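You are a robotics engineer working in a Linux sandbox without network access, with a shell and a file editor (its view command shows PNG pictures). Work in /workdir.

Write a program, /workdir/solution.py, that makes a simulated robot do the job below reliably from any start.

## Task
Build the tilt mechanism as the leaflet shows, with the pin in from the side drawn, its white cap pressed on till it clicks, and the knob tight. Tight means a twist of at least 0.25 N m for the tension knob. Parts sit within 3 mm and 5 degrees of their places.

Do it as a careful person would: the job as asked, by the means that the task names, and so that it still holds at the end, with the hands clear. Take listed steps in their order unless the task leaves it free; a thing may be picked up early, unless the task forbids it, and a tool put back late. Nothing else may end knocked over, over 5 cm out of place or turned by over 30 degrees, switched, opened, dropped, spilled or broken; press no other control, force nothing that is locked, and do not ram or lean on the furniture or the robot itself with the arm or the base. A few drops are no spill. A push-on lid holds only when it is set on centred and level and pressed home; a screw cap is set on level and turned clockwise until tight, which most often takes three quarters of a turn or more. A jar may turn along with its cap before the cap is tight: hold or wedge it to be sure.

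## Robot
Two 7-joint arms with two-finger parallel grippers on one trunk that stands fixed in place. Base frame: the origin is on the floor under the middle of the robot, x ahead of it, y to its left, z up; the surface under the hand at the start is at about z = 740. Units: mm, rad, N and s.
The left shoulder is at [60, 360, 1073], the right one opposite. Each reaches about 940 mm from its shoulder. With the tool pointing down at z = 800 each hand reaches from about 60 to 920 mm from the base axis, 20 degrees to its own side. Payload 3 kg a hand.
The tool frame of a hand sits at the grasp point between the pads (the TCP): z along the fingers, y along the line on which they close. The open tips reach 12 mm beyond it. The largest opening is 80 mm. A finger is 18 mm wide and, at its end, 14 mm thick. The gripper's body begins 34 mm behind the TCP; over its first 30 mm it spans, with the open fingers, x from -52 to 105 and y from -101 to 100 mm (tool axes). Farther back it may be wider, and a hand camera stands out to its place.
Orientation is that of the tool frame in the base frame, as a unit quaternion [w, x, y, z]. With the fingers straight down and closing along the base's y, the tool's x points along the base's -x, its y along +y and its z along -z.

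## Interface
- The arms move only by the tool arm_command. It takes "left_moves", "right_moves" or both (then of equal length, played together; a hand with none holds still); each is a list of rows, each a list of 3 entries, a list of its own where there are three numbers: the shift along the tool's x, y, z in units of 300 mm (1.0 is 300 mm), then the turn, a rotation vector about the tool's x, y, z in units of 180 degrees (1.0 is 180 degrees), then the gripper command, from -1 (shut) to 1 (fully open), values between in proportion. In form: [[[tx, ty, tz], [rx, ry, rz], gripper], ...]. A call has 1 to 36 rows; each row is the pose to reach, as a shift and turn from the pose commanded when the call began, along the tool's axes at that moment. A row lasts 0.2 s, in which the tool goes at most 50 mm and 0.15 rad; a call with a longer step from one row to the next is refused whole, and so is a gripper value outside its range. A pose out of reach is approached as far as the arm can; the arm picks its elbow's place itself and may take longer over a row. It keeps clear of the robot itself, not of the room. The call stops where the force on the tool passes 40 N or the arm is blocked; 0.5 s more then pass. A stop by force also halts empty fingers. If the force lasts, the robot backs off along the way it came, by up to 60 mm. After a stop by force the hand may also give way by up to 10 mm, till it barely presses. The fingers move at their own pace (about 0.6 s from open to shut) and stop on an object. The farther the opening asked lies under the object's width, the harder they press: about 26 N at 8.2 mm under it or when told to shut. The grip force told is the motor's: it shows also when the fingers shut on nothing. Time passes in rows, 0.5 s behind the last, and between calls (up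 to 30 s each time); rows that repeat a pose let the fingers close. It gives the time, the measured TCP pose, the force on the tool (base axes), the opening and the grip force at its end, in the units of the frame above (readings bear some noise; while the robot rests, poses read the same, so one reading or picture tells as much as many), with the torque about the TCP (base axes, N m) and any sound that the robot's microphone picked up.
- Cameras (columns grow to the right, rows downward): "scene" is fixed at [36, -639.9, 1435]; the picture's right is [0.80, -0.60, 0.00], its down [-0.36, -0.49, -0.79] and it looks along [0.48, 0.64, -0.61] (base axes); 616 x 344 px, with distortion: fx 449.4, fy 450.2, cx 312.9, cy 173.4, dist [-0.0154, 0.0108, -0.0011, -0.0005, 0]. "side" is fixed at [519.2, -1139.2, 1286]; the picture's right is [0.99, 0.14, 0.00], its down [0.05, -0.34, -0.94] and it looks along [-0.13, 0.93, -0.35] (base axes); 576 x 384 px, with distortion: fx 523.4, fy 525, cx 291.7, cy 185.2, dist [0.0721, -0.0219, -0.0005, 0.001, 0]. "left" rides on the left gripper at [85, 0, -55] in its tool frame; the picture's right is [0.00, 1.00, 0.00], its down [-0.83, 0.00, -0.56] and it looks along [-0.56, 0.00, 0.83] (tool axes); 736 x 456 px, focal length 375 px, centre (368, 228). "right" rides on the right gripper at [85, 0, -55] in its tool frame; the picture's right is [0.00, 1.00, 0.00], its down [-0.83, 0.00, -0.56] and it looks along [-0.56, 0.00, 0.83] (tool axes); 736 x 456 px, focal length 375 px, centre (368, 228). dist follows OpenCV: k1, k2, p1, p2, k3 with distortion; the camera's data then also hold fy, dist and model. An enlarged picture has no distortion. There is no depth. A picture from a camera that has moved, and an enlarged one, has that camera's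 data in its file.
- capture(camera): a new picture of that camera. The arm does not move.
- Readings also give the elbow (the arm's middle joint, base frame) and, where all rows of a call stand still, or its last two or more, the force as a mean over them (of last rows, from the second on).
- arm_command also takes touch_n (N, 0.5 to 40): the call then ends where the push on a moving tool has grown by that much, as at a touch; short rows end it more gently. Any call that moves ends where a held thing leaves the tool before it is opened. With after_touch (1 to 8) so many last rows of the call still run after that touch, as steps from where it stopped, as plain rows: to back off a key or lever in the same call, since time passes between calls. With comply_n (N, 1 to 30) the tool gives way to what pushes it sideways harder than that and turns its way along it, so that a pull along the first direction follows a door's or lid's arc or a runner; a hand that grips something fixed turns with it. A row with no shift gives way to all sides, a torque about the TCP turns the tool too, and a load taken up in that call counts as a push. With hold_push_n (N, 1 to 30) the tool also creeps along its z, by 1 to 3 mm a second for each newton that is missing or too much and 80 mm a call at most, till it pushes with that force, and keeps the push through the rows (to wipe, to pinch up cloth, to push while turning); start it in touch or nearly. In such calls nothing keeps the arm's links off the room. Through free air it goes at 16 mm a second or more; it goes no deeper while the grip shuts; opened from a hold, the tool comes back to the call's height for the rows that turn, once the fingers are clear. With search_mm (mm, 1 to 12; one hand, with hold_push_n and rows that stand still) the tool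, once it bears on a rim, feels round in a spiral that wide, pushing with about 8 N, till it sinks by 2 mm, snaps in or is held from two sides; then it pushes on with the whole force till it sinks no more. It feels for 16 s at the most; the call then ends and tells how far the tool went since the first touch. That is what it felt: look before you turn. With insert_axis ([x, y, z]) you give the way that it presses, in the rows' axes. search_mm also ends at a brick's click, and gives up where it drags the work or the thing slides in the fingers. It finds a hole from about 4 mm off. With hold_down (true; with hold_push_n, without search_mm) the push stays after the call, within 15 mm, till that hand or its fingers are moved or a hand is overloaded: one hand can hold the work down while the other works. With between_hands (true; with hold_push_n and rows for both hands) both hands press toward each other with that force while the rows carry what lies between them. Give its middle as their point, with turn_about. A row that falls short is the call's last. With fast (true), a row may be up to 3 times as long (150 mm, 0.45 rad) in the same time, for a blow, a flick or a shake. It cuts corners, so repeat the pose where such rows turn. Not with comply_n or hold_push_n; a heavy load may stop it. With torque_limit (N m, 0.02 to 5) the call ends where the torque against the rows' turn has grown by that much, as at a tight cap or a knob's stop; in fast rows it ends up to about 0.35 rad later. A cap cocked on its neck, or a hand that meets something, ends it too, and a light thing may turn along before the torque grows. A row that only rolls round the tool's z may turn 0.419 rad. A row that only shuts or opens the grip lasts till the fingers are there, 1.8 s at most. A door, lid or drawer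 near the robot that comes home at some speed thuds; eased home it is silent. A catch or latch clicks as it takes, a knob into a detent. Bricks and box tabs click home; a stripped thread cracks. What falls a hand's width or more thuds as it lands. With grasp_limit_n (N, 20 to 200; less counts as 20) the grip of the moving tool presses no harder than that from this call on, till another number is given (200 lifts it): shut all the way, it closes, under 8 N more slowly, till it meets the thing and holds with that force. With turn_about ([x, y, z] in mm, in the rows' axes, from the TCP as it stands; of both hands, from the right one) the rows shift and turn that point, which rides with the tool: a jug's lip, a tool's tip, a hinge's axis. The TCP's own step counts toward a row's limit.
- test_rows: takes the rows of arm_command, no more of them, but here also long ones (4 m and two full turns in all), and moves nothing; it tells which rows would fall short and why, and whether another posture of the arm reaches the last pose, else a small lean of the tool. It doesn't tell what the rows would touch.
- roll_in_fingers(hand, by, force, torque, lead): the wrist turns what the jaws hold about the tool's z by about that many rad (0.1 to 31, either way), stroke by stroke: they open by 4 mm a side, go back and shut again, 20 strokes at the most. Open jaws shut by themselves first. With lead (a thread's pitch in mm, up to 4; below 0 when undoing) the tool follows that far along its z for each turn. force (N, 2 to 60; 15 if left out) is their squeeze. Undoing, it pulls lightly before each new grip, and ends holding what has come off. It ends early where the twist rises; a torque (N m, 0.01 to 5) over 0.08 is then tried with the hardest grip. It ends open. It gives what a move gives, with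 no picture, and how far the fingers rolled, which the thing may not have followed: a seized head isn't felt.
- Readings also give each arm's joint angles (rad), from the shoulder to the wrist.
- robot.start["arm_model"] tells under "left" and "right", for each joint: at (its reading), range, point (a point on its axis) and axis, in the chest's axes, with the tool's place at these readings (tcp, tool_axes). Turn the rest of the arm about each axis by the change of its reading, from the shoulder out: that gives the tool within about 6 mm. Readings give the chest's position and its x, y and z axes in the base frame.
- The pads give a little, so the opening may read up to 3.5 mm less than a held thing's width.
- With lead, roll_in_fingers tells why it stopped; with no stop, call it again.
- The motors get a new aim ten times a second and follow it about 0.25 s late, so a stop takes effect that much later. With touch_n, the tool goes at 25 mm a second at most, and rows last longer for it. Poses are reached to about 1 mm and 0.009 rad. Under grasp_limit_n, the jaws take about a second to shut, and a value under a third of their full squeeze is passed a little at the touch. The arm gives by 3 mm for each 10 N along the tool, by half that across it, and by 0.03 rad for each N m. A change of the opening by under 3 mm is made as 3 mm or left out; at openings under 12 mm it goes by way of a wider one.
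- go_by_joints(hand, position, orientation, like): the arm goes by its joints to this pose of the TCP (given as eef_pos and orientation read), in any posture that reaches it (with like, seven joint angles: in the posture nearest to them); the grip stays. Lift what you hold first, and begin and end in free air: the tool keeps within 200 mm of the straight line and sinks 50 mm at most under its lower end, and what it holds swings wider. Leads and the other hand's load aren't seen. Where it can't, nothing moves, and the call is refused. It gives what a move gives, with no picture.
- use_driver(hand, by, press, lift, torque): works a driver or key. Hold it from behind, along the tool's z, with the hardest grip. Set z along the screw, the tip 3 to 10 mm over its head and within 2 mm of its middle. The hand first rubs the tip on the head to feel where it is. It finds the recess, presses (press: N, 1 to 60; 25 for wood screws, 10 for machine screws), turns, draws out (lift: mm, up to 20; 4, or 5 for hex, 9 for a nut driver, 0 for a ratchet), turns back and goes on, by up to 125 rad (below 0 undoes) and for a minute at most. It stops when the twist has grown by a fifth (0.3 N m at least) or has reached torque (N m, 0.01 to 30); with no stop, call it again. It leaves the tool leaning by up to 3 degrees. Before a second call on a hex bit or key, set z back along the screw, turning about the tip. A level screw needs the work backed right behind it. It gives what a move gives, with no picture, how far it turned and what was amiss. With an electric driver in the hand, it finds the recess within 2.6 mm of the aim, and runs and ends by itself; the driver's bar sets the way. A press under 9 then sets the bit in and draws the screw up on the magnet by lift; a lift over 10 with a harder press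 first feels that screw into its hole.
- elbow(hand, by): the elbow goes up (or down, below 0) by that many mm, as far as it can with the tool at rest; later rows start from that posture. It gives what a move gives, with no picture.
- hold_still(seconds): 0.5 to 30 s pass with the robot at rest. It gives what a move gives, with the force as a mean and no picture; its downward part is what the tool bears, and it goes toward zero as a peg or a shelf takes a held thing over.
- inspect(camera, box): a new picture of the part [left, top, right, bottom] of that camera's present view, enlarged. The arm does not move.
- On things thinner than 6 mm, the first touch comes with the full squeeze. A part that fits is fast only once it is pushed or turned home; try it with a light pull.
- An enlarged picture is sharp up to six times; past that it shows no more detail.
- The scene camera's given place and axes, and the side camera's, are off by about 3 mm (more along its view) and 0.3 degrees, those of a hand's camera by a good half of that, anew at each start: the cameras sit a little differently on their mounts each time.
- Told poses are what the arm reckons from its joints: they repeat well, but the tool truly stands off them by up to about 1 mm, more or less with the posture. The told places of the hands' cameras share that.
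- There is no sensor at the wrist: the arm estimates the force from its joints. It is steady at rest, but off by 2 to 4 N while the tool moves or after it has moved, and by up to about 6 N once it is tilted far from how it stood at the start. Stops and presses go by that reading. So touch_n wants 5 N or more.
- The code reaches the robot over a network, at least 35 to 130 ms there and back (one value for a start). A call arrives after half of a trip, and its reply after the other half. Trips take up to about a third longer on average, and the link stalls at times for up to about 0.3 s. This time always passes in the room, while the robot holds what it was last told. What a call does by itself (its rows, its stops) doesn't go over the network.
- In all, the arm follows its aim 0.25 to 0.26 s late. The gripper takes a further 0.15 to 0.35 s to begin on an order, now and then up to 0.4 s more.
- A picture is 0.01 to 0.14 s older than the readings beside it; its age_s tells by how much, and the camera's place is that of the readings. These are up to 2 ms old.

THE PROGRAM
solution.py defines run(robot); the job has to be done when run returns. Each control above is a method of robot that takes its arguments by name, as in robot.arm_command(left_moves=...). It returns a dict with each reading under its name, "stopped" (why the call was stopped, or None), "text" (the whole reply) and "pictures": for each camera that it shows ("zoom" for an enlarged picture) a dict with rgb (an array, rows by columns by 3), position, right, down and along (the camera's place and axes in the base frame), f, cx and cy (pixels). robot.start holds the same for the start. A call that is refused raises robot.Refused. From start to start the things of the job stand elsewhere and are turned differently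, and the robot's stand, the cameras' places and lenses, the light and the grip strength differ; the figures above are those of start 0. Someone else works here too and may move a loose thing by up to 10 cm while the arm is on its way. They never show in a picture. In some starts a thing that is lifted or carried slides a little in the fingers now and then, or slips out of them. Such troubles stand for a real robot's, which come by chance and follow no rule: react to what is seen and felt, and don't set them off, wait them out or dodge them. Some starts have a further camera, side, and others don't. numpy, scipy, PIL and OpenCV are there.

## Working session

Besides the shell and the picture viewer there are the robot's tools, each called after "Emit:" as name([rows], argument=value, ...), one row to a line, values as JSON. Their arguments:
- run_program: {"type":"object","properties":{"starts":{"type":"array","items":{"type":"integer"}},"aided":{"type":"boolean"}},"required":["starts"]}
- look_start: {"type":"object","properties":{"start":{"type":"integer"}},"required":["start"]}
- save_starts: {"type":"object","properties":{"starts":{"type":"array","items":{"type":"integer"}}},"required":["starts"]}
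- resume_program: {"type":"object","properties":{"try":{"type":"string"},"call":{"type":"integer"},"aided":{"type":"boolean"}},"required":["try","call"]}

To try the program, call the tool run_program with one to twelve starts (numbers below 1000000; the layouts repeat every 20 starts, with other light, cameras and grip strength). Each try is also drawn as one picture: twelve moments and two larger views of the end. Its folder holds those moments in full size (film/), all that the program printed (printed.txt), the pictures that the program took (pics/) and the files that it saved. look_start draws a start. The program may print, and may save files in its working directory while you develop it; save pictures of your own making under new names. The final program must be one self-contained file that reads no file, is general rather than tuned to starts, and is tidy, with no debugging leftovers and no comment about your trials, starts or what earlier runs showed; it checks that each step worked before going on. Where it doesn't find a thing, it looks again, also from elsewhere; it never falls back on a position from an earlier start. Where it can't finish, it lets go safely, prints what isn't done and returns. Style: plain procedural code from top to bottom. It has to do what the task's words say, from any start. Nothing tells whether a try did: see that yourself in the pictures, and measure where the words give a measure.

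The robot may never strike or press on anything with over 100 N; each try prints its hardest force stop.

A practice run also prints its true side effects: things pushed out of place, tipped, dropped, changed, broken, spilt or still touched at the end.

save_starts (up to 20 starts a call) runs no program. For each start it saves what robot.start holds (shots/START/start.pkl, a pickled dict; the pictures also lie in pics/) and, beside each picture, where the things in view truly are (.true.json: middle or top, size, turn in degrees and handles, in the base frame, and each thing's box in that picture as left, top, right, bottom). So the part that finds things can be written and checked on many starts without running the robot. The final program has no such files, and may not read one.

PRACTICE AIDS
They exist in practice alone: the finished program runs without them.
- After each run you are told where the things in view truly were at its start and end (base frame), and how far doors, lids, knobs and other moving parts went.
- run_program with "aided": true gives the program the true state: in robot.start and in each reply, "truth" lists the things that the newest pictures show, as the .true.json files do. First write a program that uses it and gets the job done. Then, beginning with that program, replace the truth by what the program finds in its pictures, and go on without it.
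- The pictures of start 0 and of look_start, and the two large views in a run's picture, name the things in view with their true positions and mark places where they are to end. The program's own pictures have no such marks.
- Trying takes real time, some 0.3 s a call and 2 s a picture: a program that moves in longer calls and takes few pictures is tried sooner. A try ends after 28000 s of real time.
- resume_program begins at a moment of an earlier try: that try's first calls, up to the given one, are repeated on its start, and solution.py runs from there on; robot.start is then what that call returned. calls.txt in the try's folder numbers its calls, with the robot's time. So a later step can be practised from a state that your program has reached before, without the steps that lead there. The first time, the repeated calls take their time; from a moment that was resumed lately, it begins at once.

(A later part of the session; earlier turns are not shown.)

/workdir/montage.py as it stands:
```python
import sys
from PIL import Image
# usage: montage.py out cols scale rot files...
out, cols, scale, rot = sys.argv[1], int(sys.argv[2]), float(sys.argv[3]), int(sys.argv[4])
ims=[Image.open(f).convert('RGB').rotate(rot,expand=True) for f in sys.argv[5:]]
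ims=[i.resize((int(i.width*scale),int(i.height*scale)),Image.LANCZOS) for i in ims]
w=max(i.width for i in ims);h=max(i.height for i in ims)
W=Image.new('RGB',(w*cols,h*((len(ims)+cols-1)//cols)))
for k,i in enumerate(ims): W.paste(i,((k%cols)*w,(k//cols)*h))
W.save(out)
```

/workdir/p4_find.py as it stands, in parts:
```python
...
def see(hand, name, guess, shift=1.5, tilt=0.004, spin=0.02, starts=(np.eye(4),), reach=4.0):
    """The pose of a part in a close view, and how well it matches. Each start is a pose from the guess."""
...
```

Emit:
run_program(starts=[369,378,364,367,376,371,361,370], aided=true)

```text
start 369: the program ran to its end; ended at 901 s after 806 calls; force stops 0; side effects: none; picture: runs/038_start369/film.png
truly, at the start (base frame, mm): seat plate middle [592.0, 93.0, 791.0], turned 30.0 degrees; rubber stop middle [471.0, 365.0, 745.0], turned -12.0 degrees; rubber stop middle [417.0, 161.0, 745.0], turned 126.0 degrees; rocker housing middle [591.0, 300.0, 770.0], turned -90.0 degrees; pivot pin middle [545.0, 402.0, 770.0], turned 0.0 degrees; spring cup middle [669.0, -88.0, 745.0], turned 128.0 degrees; tilt spring middle [524.0, -196.0, 760.0], turned 26.0 degrees; spring cover middle [409.0, -13.0, 753.0], turned -124.0 degrees; pin cap middle [457.0, -90.0, 769.0], turned 180.0 degrees; tension knob middle [638.0, -225.0, 754.0], turned 118.0 degrees; leaflet middle [871.0, -21.0, 873.0], turned -83.0 degrees
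truly, at the end (base frame, mm): seat plate middle [588.0, 90.0, 791.0], turned -90.0 degrees; rubber stop middle [522.0, 90.0, 752.0], turned -71.0 degrees; rubber stop middle [667.0, 90.0, 752.0], turned -160.0 degrees; rocker housing middle [594.0, 90.0, 787.0], turned -89.0 degrees; pivot pin middle [588.0, 91.0, 770.0], turned 0.0 degrees; spring cup middle [638.0, 90.0, 790.0], turned 144.0 degrees; tilt spring middle [483.0, -450.0, 756.0], turned -112.0 degrees; spring cover middle [409.0, -13.0, 753.0], turned -124.0 degrees; pin cap middle [588.0, 50.0, 770.0], turned -180.0 degrees; tension knob middle [638.0, -225.0, 754.0], turned 118.0 degrees; leaflet middle [871.0, -21.0, 873.0], turned -83.0 degrees; masking tape middle [925.0, -340.0, 752.0], turned -90.0 degrees
INJECT cup*2 spring*2 cover*3 knob*2 noturn
the cup: the cup is not in its seat
the cup: the fingers met something beside the cup
the cup: the fingers met something beside the cup
the cup: the fingers met something beside the cup
the cup: the cup is not in its seat
the spring: the spring is not in its seat
the spring: the spring is nowhere to be seen
the spring: the spring is nowhere to be seen
the spring: the spring is nowhere to be seen
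the spring: the spring is nowhere to be seen
the spring: the spring is nowhere to be seen
the spring: the spring is nowhere to be seen
the spring: the spring is nowhere to be seen
the spring: the spring is nowhere to be seen
the spring: the spring is nowhere to be seen
the spring: the spring is nowhere to be seen

start 378: the program ran to its end; ended at 594 s after 459 calls; force stops 0; side effects: none; picture: runs/038_start378/film.png
truly, at the start (base frame, mm): seat plate middle [635.0, 117.0, 791.0], turned 90.0 degrees; rubber stop middle [614.0, -2.0, 745.0], turned 148.0 degrees; rubber stop middle [650.0, 344.0, 745.0], turned 145.0 degrees; rocker housing middle [743.0, 402.0, 770.0], turned -9.0 degrees; pivot pin middle [595.0, 452.0, 770.0], turned 0.0 degrees; spring cup middle [643.0, -133.0, 745.0], turned 148.0 degrees; tilt spring middle [466.0, 6.0, 760.0], turned -159.0 degrees; spring cover middle [746.0, -159.0, 753.0], turned -75.0 degrees; pin cap middle [507.0, -40.0, 769.0], turned 180.0 degrees; tension knob middle [546.0, -174.0, 754.0], turned -85.0 degrees
truly, at the end (base frame, mm): seat plate middle [575.0, 119.0, 791.0], turned -90.0 degrees; rubber stop middle [654.0, 119.0, 752.0], turned -108.0 degrees; rubber stop middle [509.0, 119.0, 752.0], turned 120.0 degrees; rocker housing middle [581.0, 119.0, 787.0], turned -90.0 degrees; pivot pin middle [575.0, 120.0, 770.0], turned 0.0 degrees; spring cup middle [623.0, 82.0, 766.0], turned -177.0 degrees; tilt spring middle [466.0, 6.0, 760.0], turned -159.0 degrees; spring cover middle [746.0, -159.0, 753.0], turned -75.0 degrees; pin cap middle [575.0, 79.0, 770.0], turned 180.0 degrees; tension knob middle [546.0, -174.0, 754.0], turned -85.0 degrees
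INJECT cup*2 spring*2 cover*3 knob*2 noturn
placing the plate: the plate has slipped out of the fingers
the first rubber stop: the stop is not under the hand
the cup: the cup is not in its seat
the cup: the left hand was stopped: stopped in row 4 (left hand): the force on the tool changed by as much as was asked; the commanded pose now lies on the row's line, as far along as the tool got
the cup: the fingers met something beside the cup
the cup: the fingers met something beside the cup
the cup: the fingers met something beside the cup
the cup: the fingers met something beside the cup
the cup: the left hand was stopped: stopped in row 4 (left hand): the force on the tool changed by as much as was asked; the commanded pose now lies on the row's line, as far along as the tool got
the cup: the fingers met something beside the cup
the cup: the fingers met something beside the cup
the cup: the fingers met something beside the cup
the cup: the left hand was stopped: stopped in row 4 (left hand): the force on the tool changed by as much as was asked; the commanded pose now lies on the row's line, as far along as the tool got
the cup: the fingers met something beside the cup
Not done: the cup, the spring, the cover, the knob

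start 364: the program ran to its end; ended at 629 s after 459 calls; force stops 0; side effects: none; picture: runs/038_start364/film.png
truly, at the start (base frame, mm): seat plate middle [545.0, 152.0, 791.0], turned -54.0 degrees; rubber stop middle [552.0, 304.0, 745.0], turned 141.0 degrees; rubber stop middle [467.0, 323.0, 745.0], turned -180.0 degrees; rocker housing middle [724.0, 412.0, 770.0], turned -38.0 degrees; pivot pin middle [595.0, 452.0, 770.0], turned 0.0 degrees; spring cup middle [699.0, -73.0, 745.0], turned -109.0 degrees; tilt spring middle [595.0, -104.0, 760.0], turned 123.0 degrees; spring cover middle [723.0, -178.0, 753.0], turned 172.0 degrees; pin cap middle [507.0, -40.0, 769.0], turned 180.0 degrees; tension knob middle [548.0, -256.0, 754.0], turned -159.0 degrees
truly, at the end (base frame, mm): seat plate middle [589.0, 103.0, 791.0], turned -90.0 degrees; rubber stop middle [522.0, 104.0, 752.0], turned -106.0 degrees; rubber stop middle [667.0, 102.0, 752.0], turned 140.0 degrees; rocker housing middle [594.0, 102.0, 787.0], turned -91.0 degrees; pivot pin middle [595.0, 452.0, 770.0], turned 0.0 degrees; spring cup middle [699.0, -73.0, 745.0], turned -109.0 degrees; tilt spring middle [595.0, -104.0, 760.0], turned 123.0 degrees; spring cover middle [723.0, -178.0, 753.0], turned 172.0 degrees; pin cap middle [507.0, -40.0, 769.0], turned 180.0 degrees; tension knob middle [548.0, -256.0, 754.0], turned -159.0 degrees
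INJECT plate*1 stop*4 housing*2 stop=5
the housing: the housing is not in its seat
the housing: the housing does not stay in its place
the housing: the left hand was stopped: stopped in row 4 (left hand): the force on the tool changed by as much as was asked; the commanded pose now lies on the row's line, as far along as the tool got
The tilt mechanism is built.

start 367: the program ran to its end; ended at 449 s after 290 calls; force stops 1, the hardest at 40 N; side effects: none; picture: runs/038_start367/film.png
truly, at the start (base frame, mm): seat plate middle [707.0, 149.0, 791.0], turned 75.0 degrees; rubber stop middle [704.0, 441.0, 745.0], turned -51.0 degrees; rubber stop middle [487.0, 124.0, 745.0], turned -116.0 degrees; rocker housing middle [543.0, 406.0, 770.0], turned 32.0 degrees; pivot pin middle [644.0, 452.0, 770.0], turned 0.0 degrees; spring cup middle [630.0, -291.0, 745.0], turned -117.0 degrees; tilt spring middle [568.0, -117.0, 760.0], turned -108.0 degrees; spring cover middle [774.0, -59.0, 753.0], turned -67.0 degrees; pin cap middle [557.0, -40.0, 769.0], turned 180.0 degrees; tension knob middle [677.0, -128.0, 754.0], turned 69.0 degrees
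truly, at the end (base frame, mm): seat plate middle [625.0, 92.0, 791.0], turned -91.0 degrees; rubber stop middle [645.0, 99.0, 752.0], turned -37.0 degrees; rubber stop middle [613.0, 104.0, 752.0], turned -108.0 degrees; rocker housing middle [543.0, 406.0, 770.0], turned 32.0 degrees; pivot pin middle [644.0, 452.0, 770.0], turned 0.0 degrees; spring cup middle [630.0, -291.0, 745.0], turned -117.0 degrees; tilt spring middle [568.0, -117.0, 760.0], turned -108.0 degrees; spring cover middle [774.0, -59.0, 753.0], turned -67.0 degrees; pin cap middle [557.0, -40.0, 769.0], turned 180.0 degrees; tension knob middle [677.0, -128.0, 754.0], turned 69.0 degrees
 changed by as much as was asked; the commanded pose now lies on the row's line, as far along as the tool got
the first rubber stop: the left hand was stopped: stopped in row 2 (left hand): the force on the tool changed by as much as was asked; the commanded pose now lies on the row's line, as far along as the tool got
the first rubber stop: the left hand was stopped: stopped in row 2 (left hand): the force on the tool changed by as much as was asked; the commanded pose now lies on the row's line, as far along as the tool got
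the first rubber stop: the left hand was stopped: stopped in row 4 (left hand): the force on the tool changed by as much as was asked; the commanded pose now lies on the row's line, as far along as the tool got
the first rubber stop: the left hand was stopped: stopped in row 4 (left hand): the force on the tool changed by as much as was asked; the commanded pose now lies on the row's line, as far along as the tool got
the first rubber stop: the left hand was stopped: stopped in row 4 (left hand): the force on the tool changed by as much as was asked; the commanded pose now lies on the row's line, as far along as the tool got
the first rubber stop: the left hand was stopped: stopped in row 4 (left hand): the force on the tool changed by as much as was asked; the commanded pose now lies on the row's line, as far along as the tool got
the first rubber stop: the left hand was stopped: stopped in row 4 (left hand): the force on the tool changed by as much as was asked; the commanded pose now lies on the row's line, as far along as the tool got
the first rubber stop: the left hand was stopped: stopped in row 4 (left hand): the force on the tool changed by as much as was asked; the commanded pose now lies on the row's line, as far along as the tool got
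the first rubber stop: the left hand was stopped: stopped in row 4 (left hand): the force on the tool changed by as much as was asked; the commanded pose now lies on the row's line, as far along as the tool got
the first rubber stop: the left hand was stopped: stopped in row 4 (left hand): the force on the tool changed by as much as was asked; the commanded pose now lies on the row's line, as far along as the tool got
the first rubber stop: the left hand was stopped: stopped in row 4 (left hand): the force on the tool changed by as much as was asked; the commanded pose now lies on the row's line, as far along as the tool got
Not done: the first rubber stop, the second rubber stop, the housing

start 376: the program ran to its end; ended at 551 s after 434 calls; force stops 1, the hardest at 40 N; side effects: none; picture: runs/038_start376/film.png
truly, at the start (base frame, mm): seat plate middle [640.0, -104.0, 791.0], turned 172.0 degrees; rubber stop middle [518.0, -62.0, 745.0], turned -173.0 degrees; rubber stop middle [726.0, 79.0, 745.0], turned -10.0 degrees; rocker housing middle [737.0, 198.0, 770.0], turned 13.0 degrees; pivot pin middle [644.0, 252.0, 770.0], turned 0.0 degrees; spring cup middle [612.0, -351.0, 745.0], turned 90.0 degrees; tilt spring middle [496.0, -360.0, 760.0], turned 141.0 degrees; spring cover middle [849.0, -379.0, 753.0], turned -69.0 degrees; pin cap middle [557.0, -240.0, 769.0], turned 180.0 degrees; tension knob middle [793.0, -224.0, 754.0], turned 159.0 degrees
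truly, at the end (base frame, mm): seat plate middle [648.0, -29.0, 791.0], turned -90.0 degrees; rubber stop middle [727.0, -29.0, 752.0], turned 111.0 degrees; rubber stop middle [582.0, -29.0, 752.0], turned 81.0 degrees; rocker housing middle [806.0, 213.0, 770.0], turned 23.0 degrees; pivot pin middle [644.0, 252.0, 770.0], turned 0.0 degrees; spring cup middle [612.0, -351.0, 745.0], turned 90.0 degrees; tilt spring middle [496.0, -360.0, 760.0], turned 141.0 degrees; spring cover middle [849.0, -379.0, 753.0], turned -69.0 degrees; pin cap middle [557.0, -240.0, 769.0], turned 180.0 degrees; tension knob middle [793.0, -224.0, 754.0], turned 159.0 degrees
INJECT plate*1 stop*4 housing*2 stop=5
the second rubber stop: the right hand was stopped: stopped in row 2 (right hand): the force on the tool changed by as much as was asked; the commanded pose now lies on the row's line, as far along as the tool got
the second rubber stop: the right hand was stopped: stopped in row 2 (right hand): the force on the tool changed by as much as was asked; the commanded pose now lies on the row's line, as far along as the tool got
the second rubber stop: the right hand was stopped: stopped in row 2 (right hand): the force on the tool changed by as much as was asked; the commanded pose now lies on the row's line, as far along as the tool got
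the second rubber stop: the right hand was stopped: stopped in row 2 (right hand): the force on the tool changed by as much as was asked; the commanded pose now lies on the row's line, as far along as the tool got
the housing: neither hand can take the housing
the housing: neither hand can take the housing
the housing: neither hand can take the housing
the housing: neither hand can take the housing
the housing: neither hand can take the housing
the housing: neither hand can take the housing
the housing: neither hand can take the housing
the housing: neither hand can take the housing
the housing: neither hand can take the housing
the housing: neither hand can take the housing
the housing: neither hand can take the housing
the housing: neither hand can take the housing
Not done: the housing

start 371: the program ran to its end; ended at 581 s after 615 calls; force stops 1, the hardest at 40 N; side effects: none; picture: runs/038_start371/film.png
truly, at the start (base frame, mm): seat plate middle [470.0, 71.0, 791.0], turned 173.0 degrees; rubber stop middle [392.0, 242.0, 745.0], turned -30.0 degrees; rubber stop middle [580.0, 250.0, 745.0], turned 60.0 degrees; rocker housing middle [521.0, 332.0, 770.0], turned 179.0 degrees; pivot pin middle [444.0, 352.0, 770.0], turned 0.0 degrees; spring cup middle [491.0, -358.0, 745.0], turned -104.0 degrees; tilt spring middle [663.0, -323.0, 760.0], turned -157.0 degrees; spring cover middle [330.0, -59.0, 753.0], turned 133.0 degrees; pin cap middle [357.0, -140.0, 769.0], turned 180.0 degrees; tension knob middle [485.0, -206.0, 754.0], turned -140.0 degrees; leaflet middle [739.0, 57.0, 873.0], turned -88.0 degrees
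truly, at the end (base frame, mm): seat plate middle [490.0, 43.0, 791.0], turned -90.0 degrees; rubber stop middle [576.0, 57.0, 752.0], turned -89.0 degrees; rubber stop middle [320.0, 11.0, 745.0], turned 45.0 degrees; rocker housing middle [521.0, 332.0, 770.0], turned 179.0 degrees; pivot pin middle [444.0, 352.0, 770.0], turned 0.0 degrees; spring cup middle [491.0, -358.0, 745.0], turned -104.0 degrees; tilt spring middle [663.0, -323.0, 760.0], turned -157.0 degrees; spring cover middle [330.0, -59.0, 753.0], turned 133.0 degrees; pin cap middle [357.0, -140.0, 769.0], turned 180.0 degrees; tension knob middle [485.0, -206.0, 754.0], turned -140.0 degrees; masking tape middle [825.0, -390.0, 752.0], turned -90.0 degrees; folding rule middle [845.0, 460.0, 757.0], turned -80.0 degrees
INJECT plate*1 stop*4 housing*2 stop=5
the first rubber stop: the stop is not in its seat
the first rubber stop: the right hand was stopped: stopped in row 1 (right hand): the force on the tool changed by as much as was asked; the commanded pose now lies on the row's line, as far along as the tool got
the first rubber stop: the right hand was stopped: stopped in row 1 (right hand): the force on the tool changed by as much as was asked; the commanded pose now lies on the row's line, as far along as the tool got
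the first rubber stop: the stop does not go on
the first rubber stop: the stop does not go on
the first rubber stop: the stop does not go on
the first rubber stop: the stop does not go on
the first rubber stop: the stop does not go on
the first rubber stop: the stop does not go on
the first rubber stop: the stop does not go on
the first rubber stop: the stop does not go on
the first rubber stop: the stop does not go on
Not done: the first rubber stop, the second rubber stop, the housing

start 361: the program ran to its end; ended at 159 s after 145 calls; force stops 0; side effects: none; picture: runs/038_start361/film.png
truly, at the start (base frame, mm): seat plate middle [518.0, 115.0, 791.0], turned 14.0 degrees; rubber stop middle [432.0, 471.0, 745.0], turned -79.0 degrees; rubber stop middle [460.0, 373.0, 745.0], turned -99.0 degrees; rocker housing middle [688.0, 368.0, 770.0], turned 28.0 degrees; pivot pin middle [544.0, 402.0, 770.0], turned 0.0 degrees; spring cup middle [529.0, -71.0, 745.0], turned -143.0 degrees; tilt spring middle [402.0, -84.0, 760.0], turned 25.0 degrees; spring cover middle [540.0, -257.0, 753.0], turned 57.0 degrees; pin cap middle [457.0, -90.0, 769.0], turned 180.0 degrees; tension knob middle [631.0, -118.0, 754.0], turned -170.0 degrees; leaflet middle [870.0, -1.0, 873.0], turned -90.0 degrees
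truly, at the end (base frame, mm): seat plate middle [589.0, 91.0, 791.0], turned -90.0 degrees; rubber stop middle [664.0, 115.0, 759.0], turned -98.0 degrees; rubber stop middle [449.0, 89.0, 747.0], turned -135.0 degrees; rocker housing middle [688.0, 368.0, 770.0], turned 28.0 degrees; pivot pin middle [544.0, 402.0, 770.0], turned 0.0 degrees; spring cup middle [529.0, -71.0, 745.0], turned -143.0 degrees; tilt spring middle [402.0, -84.0, 760.0], turned 25.0 degrees; spring cover middle [540.0, -257.0, 753.0], turned 57.0 degrees; pin cap middle [457.0, -90.0, 769.0], turned 180.0 degrees; tension knob middle [631.0, -118.0, 754.0], turned -170.0 degrees

the first rubber stop: the left hand was stopped: stopped in row 1 (left hand): the force on the tool changed by as much as was asked; the commanded pose now lies on the row's line, as far along as the tool got
the first rubber stop: the left hand was stopped: stopped in row 1 (left hand): the force on the tool changed by as much as was asked; the commanded pose now lies on the row's line, as far along as the tool got
the first rubber stop: the left hand was stopped: stopped in row 1 (left hand): the force on the tool changed by as much as was asked; the commanded pose now lies on the row's line, as far along as the tool got
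the first rubber stop: the left hand was stopped: stopped in row 1 (left hand): the force on the tool changed by as much as was asked; the commanded pose now lies on the row's line, as far along as the tool got
the first rubber stop: the left hand was stopped: stopped in row 1 (left hand): the force on the tool changed by as much as was asked; the commanded pose now lies on the row's line, as far along as the tool got
the first rubber stop: the left hand was stopped: stopped in row 1 (left hand): the force on the tool changed by as much as was asked; the commanded pose now lies on the row's line, as far along as the tool got
the first rubber stop: the left hand was stopped: stopped in row 1 (left hand): the force on the tool changed by as much as was asked; the commanded pose now lies on the row's line, as far along as the tool got
the first rubber stop: the left hand was stopped: stopped in row 1 (left hand): the force on the tool changed by as much as was asked; the commanded pose now lies on the row's line, as far along as the tool got
the first rubber stop: the left hand was stopped: stopped in row 1 (left hand): the force on the tool changed by as much as was asked; the commanded pose now lies on the row's line, as far along as the tool got
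the first rubber stop: the left hand was stopped: stopped in row 1 (left hand): the force on the tool changed by as much as was asked; the commanded pose now lies on the row's line, as far along as the tool got
the first rubber stop: the left hand was stopped: stopped in row 1 (left hand): the force on the tool changed by as much as was asked; the commanded pose now lies on the row's line, as far along as the tool got
leaving: the stop has slipped out of the fingers
Not done: the first rubber stop, the second rubber stop, the housing, the pin, the cap, the cup, the spring, the cover, the knob

start 370: the program ran to its end; ended at 781 s after 580 calls; force stops 0; side effects: none; picture: runs/038_start370/film.png
truly, at the start (base frame, mm): seat plate middle [699.0, 135.0, 791.0], turned -86.0 degrees; rubber stop middle [508.0, 139.0, 745.0], turned 29.0 degrees; rubber stop middle [469.0, 202.0, 745.0], turned 114.0 degrees; rocker housing middle [784.0, 432.0, 770.0], turned -9.0 degrees; pivot pin middle [645.0, 452.0, 770.0], turned 0.0 degrees; spring cup middle [729.0, -21.0, 745.0], turned -72.0 degrees; tilt spring middle [498.0, 27.0, 760.0], turned -93.0 degrees; spring cover middle [693.0, -192.0, 753.0], turned -31.0 degrees; pin cap middle [557.0, -40.0, 769.0], turned 180.0 degrees; tension knob middle [663.0, 290.0, 754.0], turned -156.0 degrees
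truly, at the end (base frame, mm): seat plate middle [639.0, 91.0, 791.0], turned -90.0 degrees; rubber stop middle [573.0, 90.0, 752.0], turned -30.0 degrees; rubber stop middle [717.0, 92.0, 752.0], turned -169.0 degrees; rocker housing middle [644.0, 91.0, 787.0], turned -90.0 degrees; pivot pin middle [638.0, 92.0, 770.0], turned 0.0 degrees; spring cup middle [688.0, 91.0, 790.0], turned -96.0 degrees; tilt spring middle [687.0, 91.0, 808.0], turned 84.0 degrees; spring cover middle [689.0, 92.0, 817.0], turned -111.0 degrees; pin cap middle [639.0, 51.0, 770.0], turned -180.0 degrees; tension knob middle [689.0, 91.0, 850.0], turned 31.0 degrees; leaflet middle [997.0, 72.0, 873.0], turned -87.0 degrees
INJECT cup*2 spring*2 cover*3 knob*2 noturn
the spring: the spring is not in its seat
the cover: the cover is not in its seat
the cover: the cover is not in its seat
```

```bash
cd /workdir && python sr.py 038 | cut -c1-210; grep -n "plan cup" runs/038_start378/log.txt | tail -22 | cut -c1-170 | head -8; python kl.py 038_start378 "===== the cup" 0 400 | grep -v G200 | tail -22 | cut -c1-200
```

```text
038_start361 Not done: the first rubber stop, the second rubber stop, the
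    -- @20 stop has slipped out of fing
    -- @24 left hand was stopped: stopp
    -- @26 left hand was stopped: stopp
    -- @28 left hand was stopped: stopp
    -- @30 left hand was stopped: stopp
    -- @32 left hand was stopped: stopp
    -- @34 left hand was stopped: stopp
    -- @36 left hand was stopped: stopp
    -- @38 left hand was stopped: stopp
    -- @40 left hand was stopped: stopp
    -- @42 left hand was stopped: stopp
    -- @44 left hand was stopped: stopp
    -- @44 stop has slipped out of fing
038_start364 The tilt mechanism is built.
    plate 0.48 @17: r2(z4 u1.0). 37 s
    stop 0.04 @24: l4(z-0 u1.0). 21 s
    stop 0.16 @27: l4(z0 u1.0).. 27 s
    stop 0.52 @31: l4(z0 u1.0). 24 s
    stop 0.57 @34: l4(z3 u1.0). 27 s
    housing 0.93 @60: [housing is not in its seat] lR13(z30 u0.0)...... [housing does not stay in its] lR12(z35 u-0.2). [left hand was stopped: stopp] lR12(z35 u-0.2). l2(z0 u1.0).. 275 s
    housing 0.57 @116: l2(z2 u1.0).. 45 s
038_start367 Not done: the first rubber stop, the second rubber stop, the
    plate 0.29 @17: l2(z4 u1.0). FORCE 31 s
    stop 0.2 @24: l5(z-0 u1.0). 23 s
    stop 0.7 @28: l11(z5 u1.0).. 46 s
    stop 0.67 @37: lR26(z7 u1.0). [left hand was stopped: stopp] lR30(z8 u1.0). [left hand was stopped: stopp] lR31(z8 u1.0). [left hand was stopped: stopp] lR31(z8 u1.0) l23(z7 u1.0). [left hand was stopped: s
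038_start369 the spring: the spring is nowhere to be seen
    cup 0.8 @75: [cup is not in its seat] lR37(z27 u0.2). [fingers met something beside] lR38(z26 u0.2) rR40(z26 u0.2). [fingers met something beside] lR39(z26 u0.2). [fingers met something beside] lR42(z27 u0.
    cup 0.92 @94: [cup is not in its seat] r4(z2 u1.0). 39 s
    spring 0.96 @106: [spring is not in its seat] [spring is nowhere to be seen] [spring is nowhere to be seen] [spring is nowhere to be seen] [spring is nowhere to be seen] [spring is nowhere to be seen] [spri
038_start370 the cover: the cover is not in its seat
    cup 0.24 @71: r7(z6 u1.0). 37 s
    cup 0.71 @74: r8(z7 u1.0). 40 s
    spring 0.89 @85: [spring is not in its seat] lR15(z60 u-0.0). l1(z-2 u1.0). 90 s
    spring 0.79 @97: l1(z44 u1.0). 35 s
    cover 0.99 @107: [cover is not in its seat] rR14(z25 u-0.1). r1(z0 u1.0). 84 s
    cover 0.66 @119: l2(z1 u1.0). 35 s
    cover 0.96 @122: [cover is not in its seat] r3(z1 u1.0). 35 s
    knob 0.49 @135: l1(z2 u1.0). 29 s
    knob 0.78 @138: l1(z2 u1.0). 29 s
038_start371 Not done: the first rubber stop, the second rubber stop, the
    plate 0.35 @20: r2(z4 u1.0). FORCE 43 s
    stop 0.59 @28: l4(z1 u1.0). 24 s
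    stop 0.07 @30: l4(z0 u1.0). 33 s
    stop 0.7 @37: rR14(z15 u0.0) r7(z7 u1.0). 34 s
    stop 0.81 @42: [stop is not in its seat] rR15(z14 u-0.0). r4(z0 u1.0) rR13(z12 u0.0) r4(z0 u1.0). 99 s
    -- @58 right hand was stopped: stop
    -- @60 right hand was stopped: stop
    -- @74 stop does not go on
    -- @86 stop does not go on
    -- @102 stop does not go on
    -- @114 stop does not go on
    -- @132 stop does not go on
    -- @146 stop does not go on
    -- @162 stop does not go on
    -- @174 stop does not go on
    -- @186 stop does not go on
038_start376 Not done: the housing
    plate 0.32 @18: l2(z3 u1.0). 34 s
    -- @26 FORCE
    stop 0.44 @27: r7(z-0 u1.0). 36 s
    stop 0.26 @31: rR19(z7 u0.9). r5(z0 u1.0). 88 s
    stop 0.73 @44: rR18(z19 u-0.0). r5(z0 u1.0). 67 s
    stop 0.25 @51: rR27(z7 u1.0) r7(z7 u1.0). 32 s
    -- @61 right hand was stopped: stop
    -- @62 right hand was stopped: stop
    -- @64 right hand was stopped: stop
    -- @65 right hand was stopped: stop
    -- @73 neither hand can take housin
    -- @74 neither hand can take housin
    -- @76 neither hand can take housin
    -- @78 neither hand can take housin
    -- @79 neither hand can take housin
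    -- @81 neither hand can take housin
    -- @83 neither hand can take housin
    -- @84 neither hand can take housin
    -- @85 neither hand can take housin
    -- @86 neither hand can take housin
    -- @87 neither hand can take housin
    -- @88 neither hand can take housin
038_start378 Not done: the cup, the spring, the cover, the knob
    -- @18 plate has slipped out of fin
    -- @22 stop is not under hand
    cup 0.23 @79: r4(z1 u1.0). 32 s
    cup 0.88 @82: [cup is not in its seat] lR53(z24 u0.0) rR46(z28 u-0.0) lR52(z26 u-0.0). [left hand was stopped: stopp] lR52(z25 u0.0). [fingers met something beside] rR53(z25 u0.0). [fingers met something be
365:  plan cup right RELAY cost 48.63 [622.15  87.79 766.39] up [-1.    0.   -0.01] gap -2.6 w 40 [-0.01 -0.    5.5 ] tilt -0.40 last 1.1766952697952169
376:  plan cup right RELAY cost 52.63 [622.15  87.79 766.39] up [-1.    0.   -0.01] gap -2.6 w 40 [-0.01 -0.    5.5 ] tilt -0.40 last 1.1766952697952169
379:  plan cup right RELAY cost 55.02 [621.56  87.38 766.32] up [-1.  0. -0.] gap -3.0 w 40 [-0.01 -0.    5.5 ] tilt -0.40 last 1.1742066540110505
390:  plan cup left RELAY cost 57.55 [621.56  87.38 766.32] up [-1.  0. -0.] gap -2.4 w 40 [-0.01 -0.    5.5 ] tilt 0.90 last -0.55
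395:  plan cup left RELAY cost 51.88 [622.24  87.37 767.64] up [-1.    0.    0.02] gap -2.1 w 40 [-0.01 -0.    5.5 ] tilt 0.30 last -0.55
398:  plan cup left RELAY cost 53.05 [623.22  86.71 765.26] up [-1.    0.    0.02] gap -2.5 w 40 [-0.01 -0.    5.5 ] tilt 0.30 last -0.55
410:  plan cup left RELAY cost 57.05 [623.22  86.71 765.26] up [-1.    0.    0.02] gap -2.5 w 40 [-0.01 -0.    5.5 ] tilt 0.30 last -0.55
413:  plan cup left RELAY cost 57.30 [623.54  87.06 765.21] up [-1.    0.    0.02] gap -3.2 w 40 [-0.01 -0.    5.5 ] tilt -0.00 last -0.55
 [433 t=558] l 1 [622.4 82.6 865.7] yaw -67 F [-1.5 1.7 -1.2] Mz 0.02 o 80.0 g 0.2 
 see 110 l cup 0.92 up [-1. 0. -0.] at [622.78 88.17 767.49] yaw 34.3 [48.45 -30.65 24.65 67.22 70.64 -66.88] 
 plan cup left RELAY cost 56.30 [622.78 88.17 767.49] up [-1. 0. -0.] gap -2.2 w 40 [-0.01 -0. 5.5 ] tilt -0.00 last -0.55
 [436 t=562] l 8 [622.8 82. 865.3] yaw -87 F [-0.5 1. -0.5] Mz -0.15 o 80.0 g 0.1 
 see 111 l cup 0.93 up [-1. 0. 0.01] at [623.58 87.37 765.49] yaw -58.3 [49.25 -31.44 22.66 67.01 70.26 -67.17] 
 see 112 l knob 0.26 0.26/326 0.21/325 0.20/350 at [550.09 -146.48 742.21] yaw 45.6 
 plan cup left RELAY cost 58.70 [623.58 87.37 765.49] up [-1. 0. 0.01] gap -2.8 w 40 [-0.01 -0. 5.5 ] tilt -0.00 last -0.55
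 [441 t=569] l 4 [623.9 82.2 799.1] yaw -87 F [-0.3 1.3 2.4] Mz 0.0 o 43.9 g 0.1 T12 stopped in row 4 (left hand): TOUCH
!!!!! SETBACK the left hand was stopped: stopped in row 4 (left hand): TOUCH
 [443 t=571] l 2 [623.5 81.7 864.4] yaw -87 F [-1.4 -0.2 -0.8] Mz -0.1 o 48.1 g 0.0 
 plan cup left RELAY cost 62.70 [623.58 87.37 765.49] up [-1. 0. 0.01] gap -4.5 w 40 [-0.01 -0. 5.5 ] tilt 0.90 last -0.55
 [447 t=578] l 7 [624. 77.5 865.8] yaw -87 F [-1.4 1.1 -1.1] Mz -0.01 o 80.0 g 0.0 
 see 113 l cup 1.00 up [-1. 0. -0.01] at [623.34 88.36 767.5 ] yaw 68.1 [49.01 -30.45 24.67 67.43 70.84 -66.77] 
 plan cup left RELAY cost 57.01 [623.34 88.36 767.5 ] up [-1. 0. -0.01] gap -3.2 w 40 [-0.01 -0. 5.5 ] tilt 0.60 last -0.55
 [451 t=584] l 4 [623.9 86.7 799.2] yaw -87 F [-0.3 0.6 3. ] Mz -0.08 o 43.9 g 0.0 T12 
 see 114 l cup 0.95 up [-1. 0. 0.01] at [623.7 87.82 766.32] yaw -72.4 [49.37 -30.99 23.48 66.68 70.05 -67.25] 
 [453 t=585] l 3 [624.1 86.6 799.1] yaw -87 F [-1. 0.8 2.1] Mz -0.07 o 44.1 g 0.6 T8 stopped in row 1 (left hand): TOUCH
!!!!! SETBACK the fingers met something beside the cup
 [455 t=587] l 2 [623.2 87.3 866. ] yaw -87 F [0.1 0.6 -1.3] Mz -0.09 o 48.1 g 0.0 
===== leaving after call 458
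 [459 t=594] l 14 [540.5 519.1 1050.7] yaw 0 F [-0.1 -0.2 -0.2] Mz -0.02 o 80.0 g 0.1 
```

```bash
cd /workdir && for r in 367 371 376; do python kl.py 038_start$r "===== placing" 0 400 | grep -B5 -A3 "FORCE" | head -12 | cut -c1-190; echo; done; python kl.py 038_start376 "===== the second" 0 60 | grep -v G200 | cut -c1-170 | tail -32
```

```text
 [58 t=60] l 4 [680.9 130.5 804.8] yaw -61 F [0.3 -0.1 0.1] Mz -0.01 o 74.0 g 0.0 T12 
 see 019 l plate 0.82 at [682.31 127.92 743.42] yaw 118.4 
 [60 t=62] l 3 [680.4 130.9 776. ] yaw -61 F [0. 0.4 -0.7] Mz -0.06 o 74.0 g 0.1 T8 
 [61 t=63] l 2 [680.4 130.9 775.9] yaw -62 F [-0.2 0.1 -0.8] Mz -0.07 o 63.9 g 0.0 G200 
 [62 t=65] l 2 [680.7 131. 775.9] yaw -62 F [-0.2 -0.5 -0.6] Mz 0.11 o 60.0 g 18.8 G20 
 [63 t=66] l 2 [680.6 131.2 776. ] yaw -62 F [8.6 11. -0.1] Mz 0.65 o 59.5 g 31.0 G200 stopped in row 2 (left hand): FORCE STOP
 [64 t=67] l 1 [679.8 131.7 794.8] yaw -62 F [-0.2 0.1 -8. ] Mz -0.16 o 60.0 g 38.1 
##### RECOVERED plate in 31 s
 [65 t=70] l 14 [631.8 96.3 794.1] yaw -165 F [0.5 0.6 -7.9] Mz -0.11 o 60.0 g 37.9 

 [68 t=74] r 4 [473.5 61.1 803.8] yaw 110 F [2. 0.1 2.7] Mz -0.14 o 73.9 g 0.1 T12 
 see 023 r plate 0.85 at [472.1 64.37 742.64] yaw -69.7 
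 [70 t=75] r 3 [473.7 61.1 775.4] yaw 110 F [1.7 -1. 1.7] Mz 0.01 o 73.9 g 0.0 T8 
 [71 t=77] r 2 [473.5 61.5 775.5] yaw 110 F [1.7 -1.1 1.5] Mz 0.0 o 64.0 g 0.0 G200 
 [72 t=78] r 2 [473.8 61.4 775.9] yaw 110 F [4.3 -1.9 1.4] Mz 0.01 o 60.1 g 17.2 G20 
 [73 t=80] r 2 [472.5 61.1 775.8] yaw 110 F [0.2 -5.1 3.2] Mz -0.43 o 60.1 g 41.9 G200 stopped in row 2 (right hand): FORCE STOP
 [74 t=81] r 1 [473.2 61.8 796.8] yaw 110 F [1. -0.7 -8.9] Mz -0.03 o 60.1 g 41.7 
##### RECOVERED plate in 43 s
 [75 t=84] r 10 [492.4 38.9 795.5] yaw 180 F [1. 0.4 -7.2] Mz 0.15 o 60.1 g 41.9 

 [81 t=91] r 2 [517.6 -60.9 866.5] yaw 15 F [2.2 1.3 -2.5] Mz 0.16 o 38.1 g 0.2 G200 
 [82 t=95] r 5 [518.4 -60.6 783.9] yaw 15 F [1.9 -0.3 1. ] Mz 0.2 o 38.1 g 0.0 T12 
 see 026 r stop 0.97 at [518.05 -61.6 740.03] yaw -0.0 
 [84 t=97] r 3 [518.7 -61.9 755. ] yaw 15 F [-0.2 0.7 1.8] Mz 0.26 o 38.1 g 0.0 T8 
 [85 t=98] r 2 [518.7 -61.9 755. ] yaw 15 F [-0.3 0.8 1.7] Mz 0.26 o 28.1 g 0.0 G200 
 [86 t=99] r 2 [518.6 -61.9 756. ] yaw 15 F [0.9 -1.5 3. ] Mz 0.22 o 21.6 g 18.2 G20 stopped in row 1 (right hand): FORCE STOP
 [87 t=100] r 1 [519.1 -61.5 776. ] yaw 15 F [2.3 0.1 -0.6] Mz 0.09 o 21.4 g 17.7 
##### INJECT ['stop', 'mid', 0.44]
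 [88 t=101] r 3 [581.8 -53.1 807.9] yaw 10 F [2.6 0.3 -0.7] Mz 0.02 o 21.4 g 17.9 

 plan stop right RELAY cost 25.43 [669.34 -37.88 747.54] up [0. 0. 1.] gap 0.9 w 24 [-0.01 -0. 5. ] tilt -0.40 last -0.4
 [255 t=358] r 4 [669.9 -33.3 851.6] yaw 90 F [1.6 -1.4 1.1] Mz -0.02 o 27.6 g 0.0 T12 stopped in row 2 (right hand): TOUCH
!!!!! SETBACK the right hand was stopped: stopped in row 2 (right hand): TOUCH
 [259 t=362] r 1 [669.2 -33.9 864.6] yaw 90 F [1.8 -0.5 -1. ] Mz 0.06 o 31.5 g 0.1 
 plan stop right RELAY cost 26.22 [669.34 -37.88 747.54] up [0. 0. 1.] gap 1.1 w 24 [-0.01 -0. 5. ] tilt 0.60 last 0.6
 [261 t=368] r 8 [669.3 -41.8 865.7] yaw 90 F [3.2 -0.8 -0.6] Mz 0.06 o 80.0 g 0.0 
 see 062 r stop 0.97 at [669.49 -37.66 747. ] yaw 45.0 [21.11 -8.7 3.93 0.17 -0.08 45.06] 
 plan stop right RELAY cost 25.96 [669.49 -37.66 747. ] up [0. 0. 1.] gap 0.9 w 24 [-0.01 -0. 5. ] tilt 0.60 last 0.6
 [265 t=374] r 4 [670.4 -42.3 839.4] yaw 90 F [2.5 -2.4 2.2] Mz 0.14 o 27.6 g 0.2 T12 stopped in row 2 (right hand): TOUCH
!!!!! SETBACK the right hand was stopped: stopped in row 2 (right hand): TOUCH
 [269 t=378] r 1 [669.2 -41.4 864.9] yaw 90 F [2. -0.7 1.5] Mz 0.17 o 31.7 g 0.0 
 plan stop right RELAY cost 29.80 [669.49 -37.66 747. ] up [0. 0. 1.] gap 1.1 w 24 [-0.01 -0. 5. ] tilt -0.40 last -0.4
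 [271 t=385] r 8 [669. -31.8 865.3] yaw 90 F [2.4 0.9 -0.1] Mz 0.0 o 80.0 g 0.0 
 see 063 r stop 0.73 at [669.79 -37.97 747.55] yaw 45.0 [21.41 -9.01 4.48 0.01 0. 45.06] 
 plan stop right RELAY cost 29.72 [669.79 -37.97 747.55] up [0. 0. 1.] gap 1.2 w 24 [-0.01 -0. 5. ] tilt 0.60 last 0.6
 [274 t=390] r 8 [670. -42. 865.6] yaw 90 F [2.3 0.8 0.2] Mz 0.14 o 80.0 g 0.0 
 see 064 r stop 0.96 at [669.93 -37.71 747.1 ] yaw 45.0 [21.55 -8.75 4.03 0.17 -0.09 45.06] 
 plan stop right RELAY cost 29.68 [669.93 -37.71 747.1 ] up [0. 0. 1.] gap 1.0 w 24 [-0.01 -0. 5. ] tilt 0.60 last 0.6
 [278 t=396] r 4 [670.9 -41.9 839.9] yaw 90 F [2.1 -0.6 1.1] Mz 0.18 o 28.3 g 0.3 T12 stopped in row 2 (right hand): TOUCH
!!!!! SETBACK the right hand was stopped: stopped in row 2 (right hand): TOUCH
 [282 t=400] r 1 [670.2 -42.3 864.7] yaw 90 F [1.8 1.2 0.4] Mz 0.13 o 32.2 g 0.2 
 plan stop right RELAY cost 30.07 [669.93 -37.71 747.1 ] up [0. 0. 1.] gap 1.1 w 24 [-0.01 -0. 5. ] tilt -0.40 last -0.4
 [284 t=406] r 8 [669.5 -33. 866. ] yaw 90 F [-0.5 2.2 -0.8] Mz -0.07 o 79.6 g 0.0 
 see 065 r stop 0.80 at [669.83 -38.08 747.59] yaw 45.0 [21.46 -9.11 4.52 0.01 0. 45.06] 
 plan stop right RELAY cost 30.59 [669.83 -38.08 747.59] up [0. 0. 1.] gap 0.8 w 24 [-0.01 -0. 5. ] tilt -0.40 last -0.4
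 [288 t=412] r 4 [670.6 -33.8 851.3] yaw 90 F [2.9 -0.4 0.4] Mz 0.06 o 27.8 g 0.4 T12 stopped in row 2 (right hand): TOUCH
!!!!! SETBACK the right hand was stopped: stopped in row 2 (right hand): TOUCH
 [292 t=416] r 1 [669.6 -33. 865.1] yaw 90 F [2.6 2.8 -2.2] Mz 0.01 o 32.0 g 0.0 
 plan stop left ready cost 32.67 [669.83 -38.08 747.59] up [0. 0. 1.] gap -1.3 w 24 [-0.01 -0. 5. ] tilt 0.18 last None
 [294 t=424] r 13 [540.9 -438.9 1050.8] yaw -0 F [-0.3 -1.5 2. ] Mz 0.09 o 80.0 g 0.0 
 [295 t=428] l 14 [659.3 -13. 864.4] yaw -98 F [-2. -0.3 -0.2] Mz -0.02 o 80.0 g 0.1 
 [296 t=429] l 1 [669.5 -37.5 865.7] yaw -105 F [1.1 1.5 0. ] Mz 0.05 o 80.0 g 0.0 
```

```bash
cd /workdir && python montage.py /tmp/m.png 2 1.2 0 runs/038_start369/film/11*.png runs/038_start378/film/11*.png $(ls runs/038_start369/pics/*_right.png | tail -4); grep -c "see.*spring" runs/038_start369/log.txt; grep "see.*spring" runs/038_start369/log.txt | tail -8 | cut -c1-150
```

```text
55
   see 168 r spring 0.45 0.45/182 0.43/194 0.43/182 up [-0.22  0.85  0.48] at [970.06 411.55 749.17] yaw -48.4 moved [-0.07  0.35 -0.43  0.11  1.46 49
   see 170 r spring 0.24 0.24/371 0.24/369 0.24/368  at [ 487.15 -445.32  742.43] yaw 162.7 moved [  4.15   0.68   2.43  -0.04   0.12 162.7 ]  
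   see 171 r spring 0.32 0.32/336 0.31/333 0.30/325  at [ 480.22 -447.38  738.76] yaw -50.1 moved [ -2.78  -1.38  -1.24  -0.05   0.01 -50.14]  
   see 172 l spring 0.65 0.65/55 0.61/51 0.60/65 up [-0.95  0.15  0.27] at [937.29 413.75 749.88] yaw -19.9 moved [-40.17   2.54   9.88  37.89  65.54 
   see 173 l spring 0.67 0.67/54 0.60/57 0.57/60 up [0.79 0.58 0.21] at [935.74 413.9  754.48] yaw 57.6 moved [ -2.04   2.54   0.19   3.68   4.08 134.
   see 174 r spring 0.41 0.41/145 0.39/57 0.38/72 up [-0.86  0.51  0.07] at [973.86 414.21 756.27] yaw -53.0 moved [ -0.52   0.45  16.27  95.89  11.51
   see 175 r spring 0.46 0.46/141 0.46/138 0.46/125 up [-0.16  0.98  0.09] at [977.75 418.92 752.23] yaw -45.6 moved [ 0.46 -0.75  0.15 -1.31  0.35 50
   see 178 r spring 0.32 0.32/334 0.31/335 0.30/336  at [ 478.55 -447.02  741.23] yaw 5.5 moved [-4.45 -1.02  1.23  0.15  0.18  5.55]  
```

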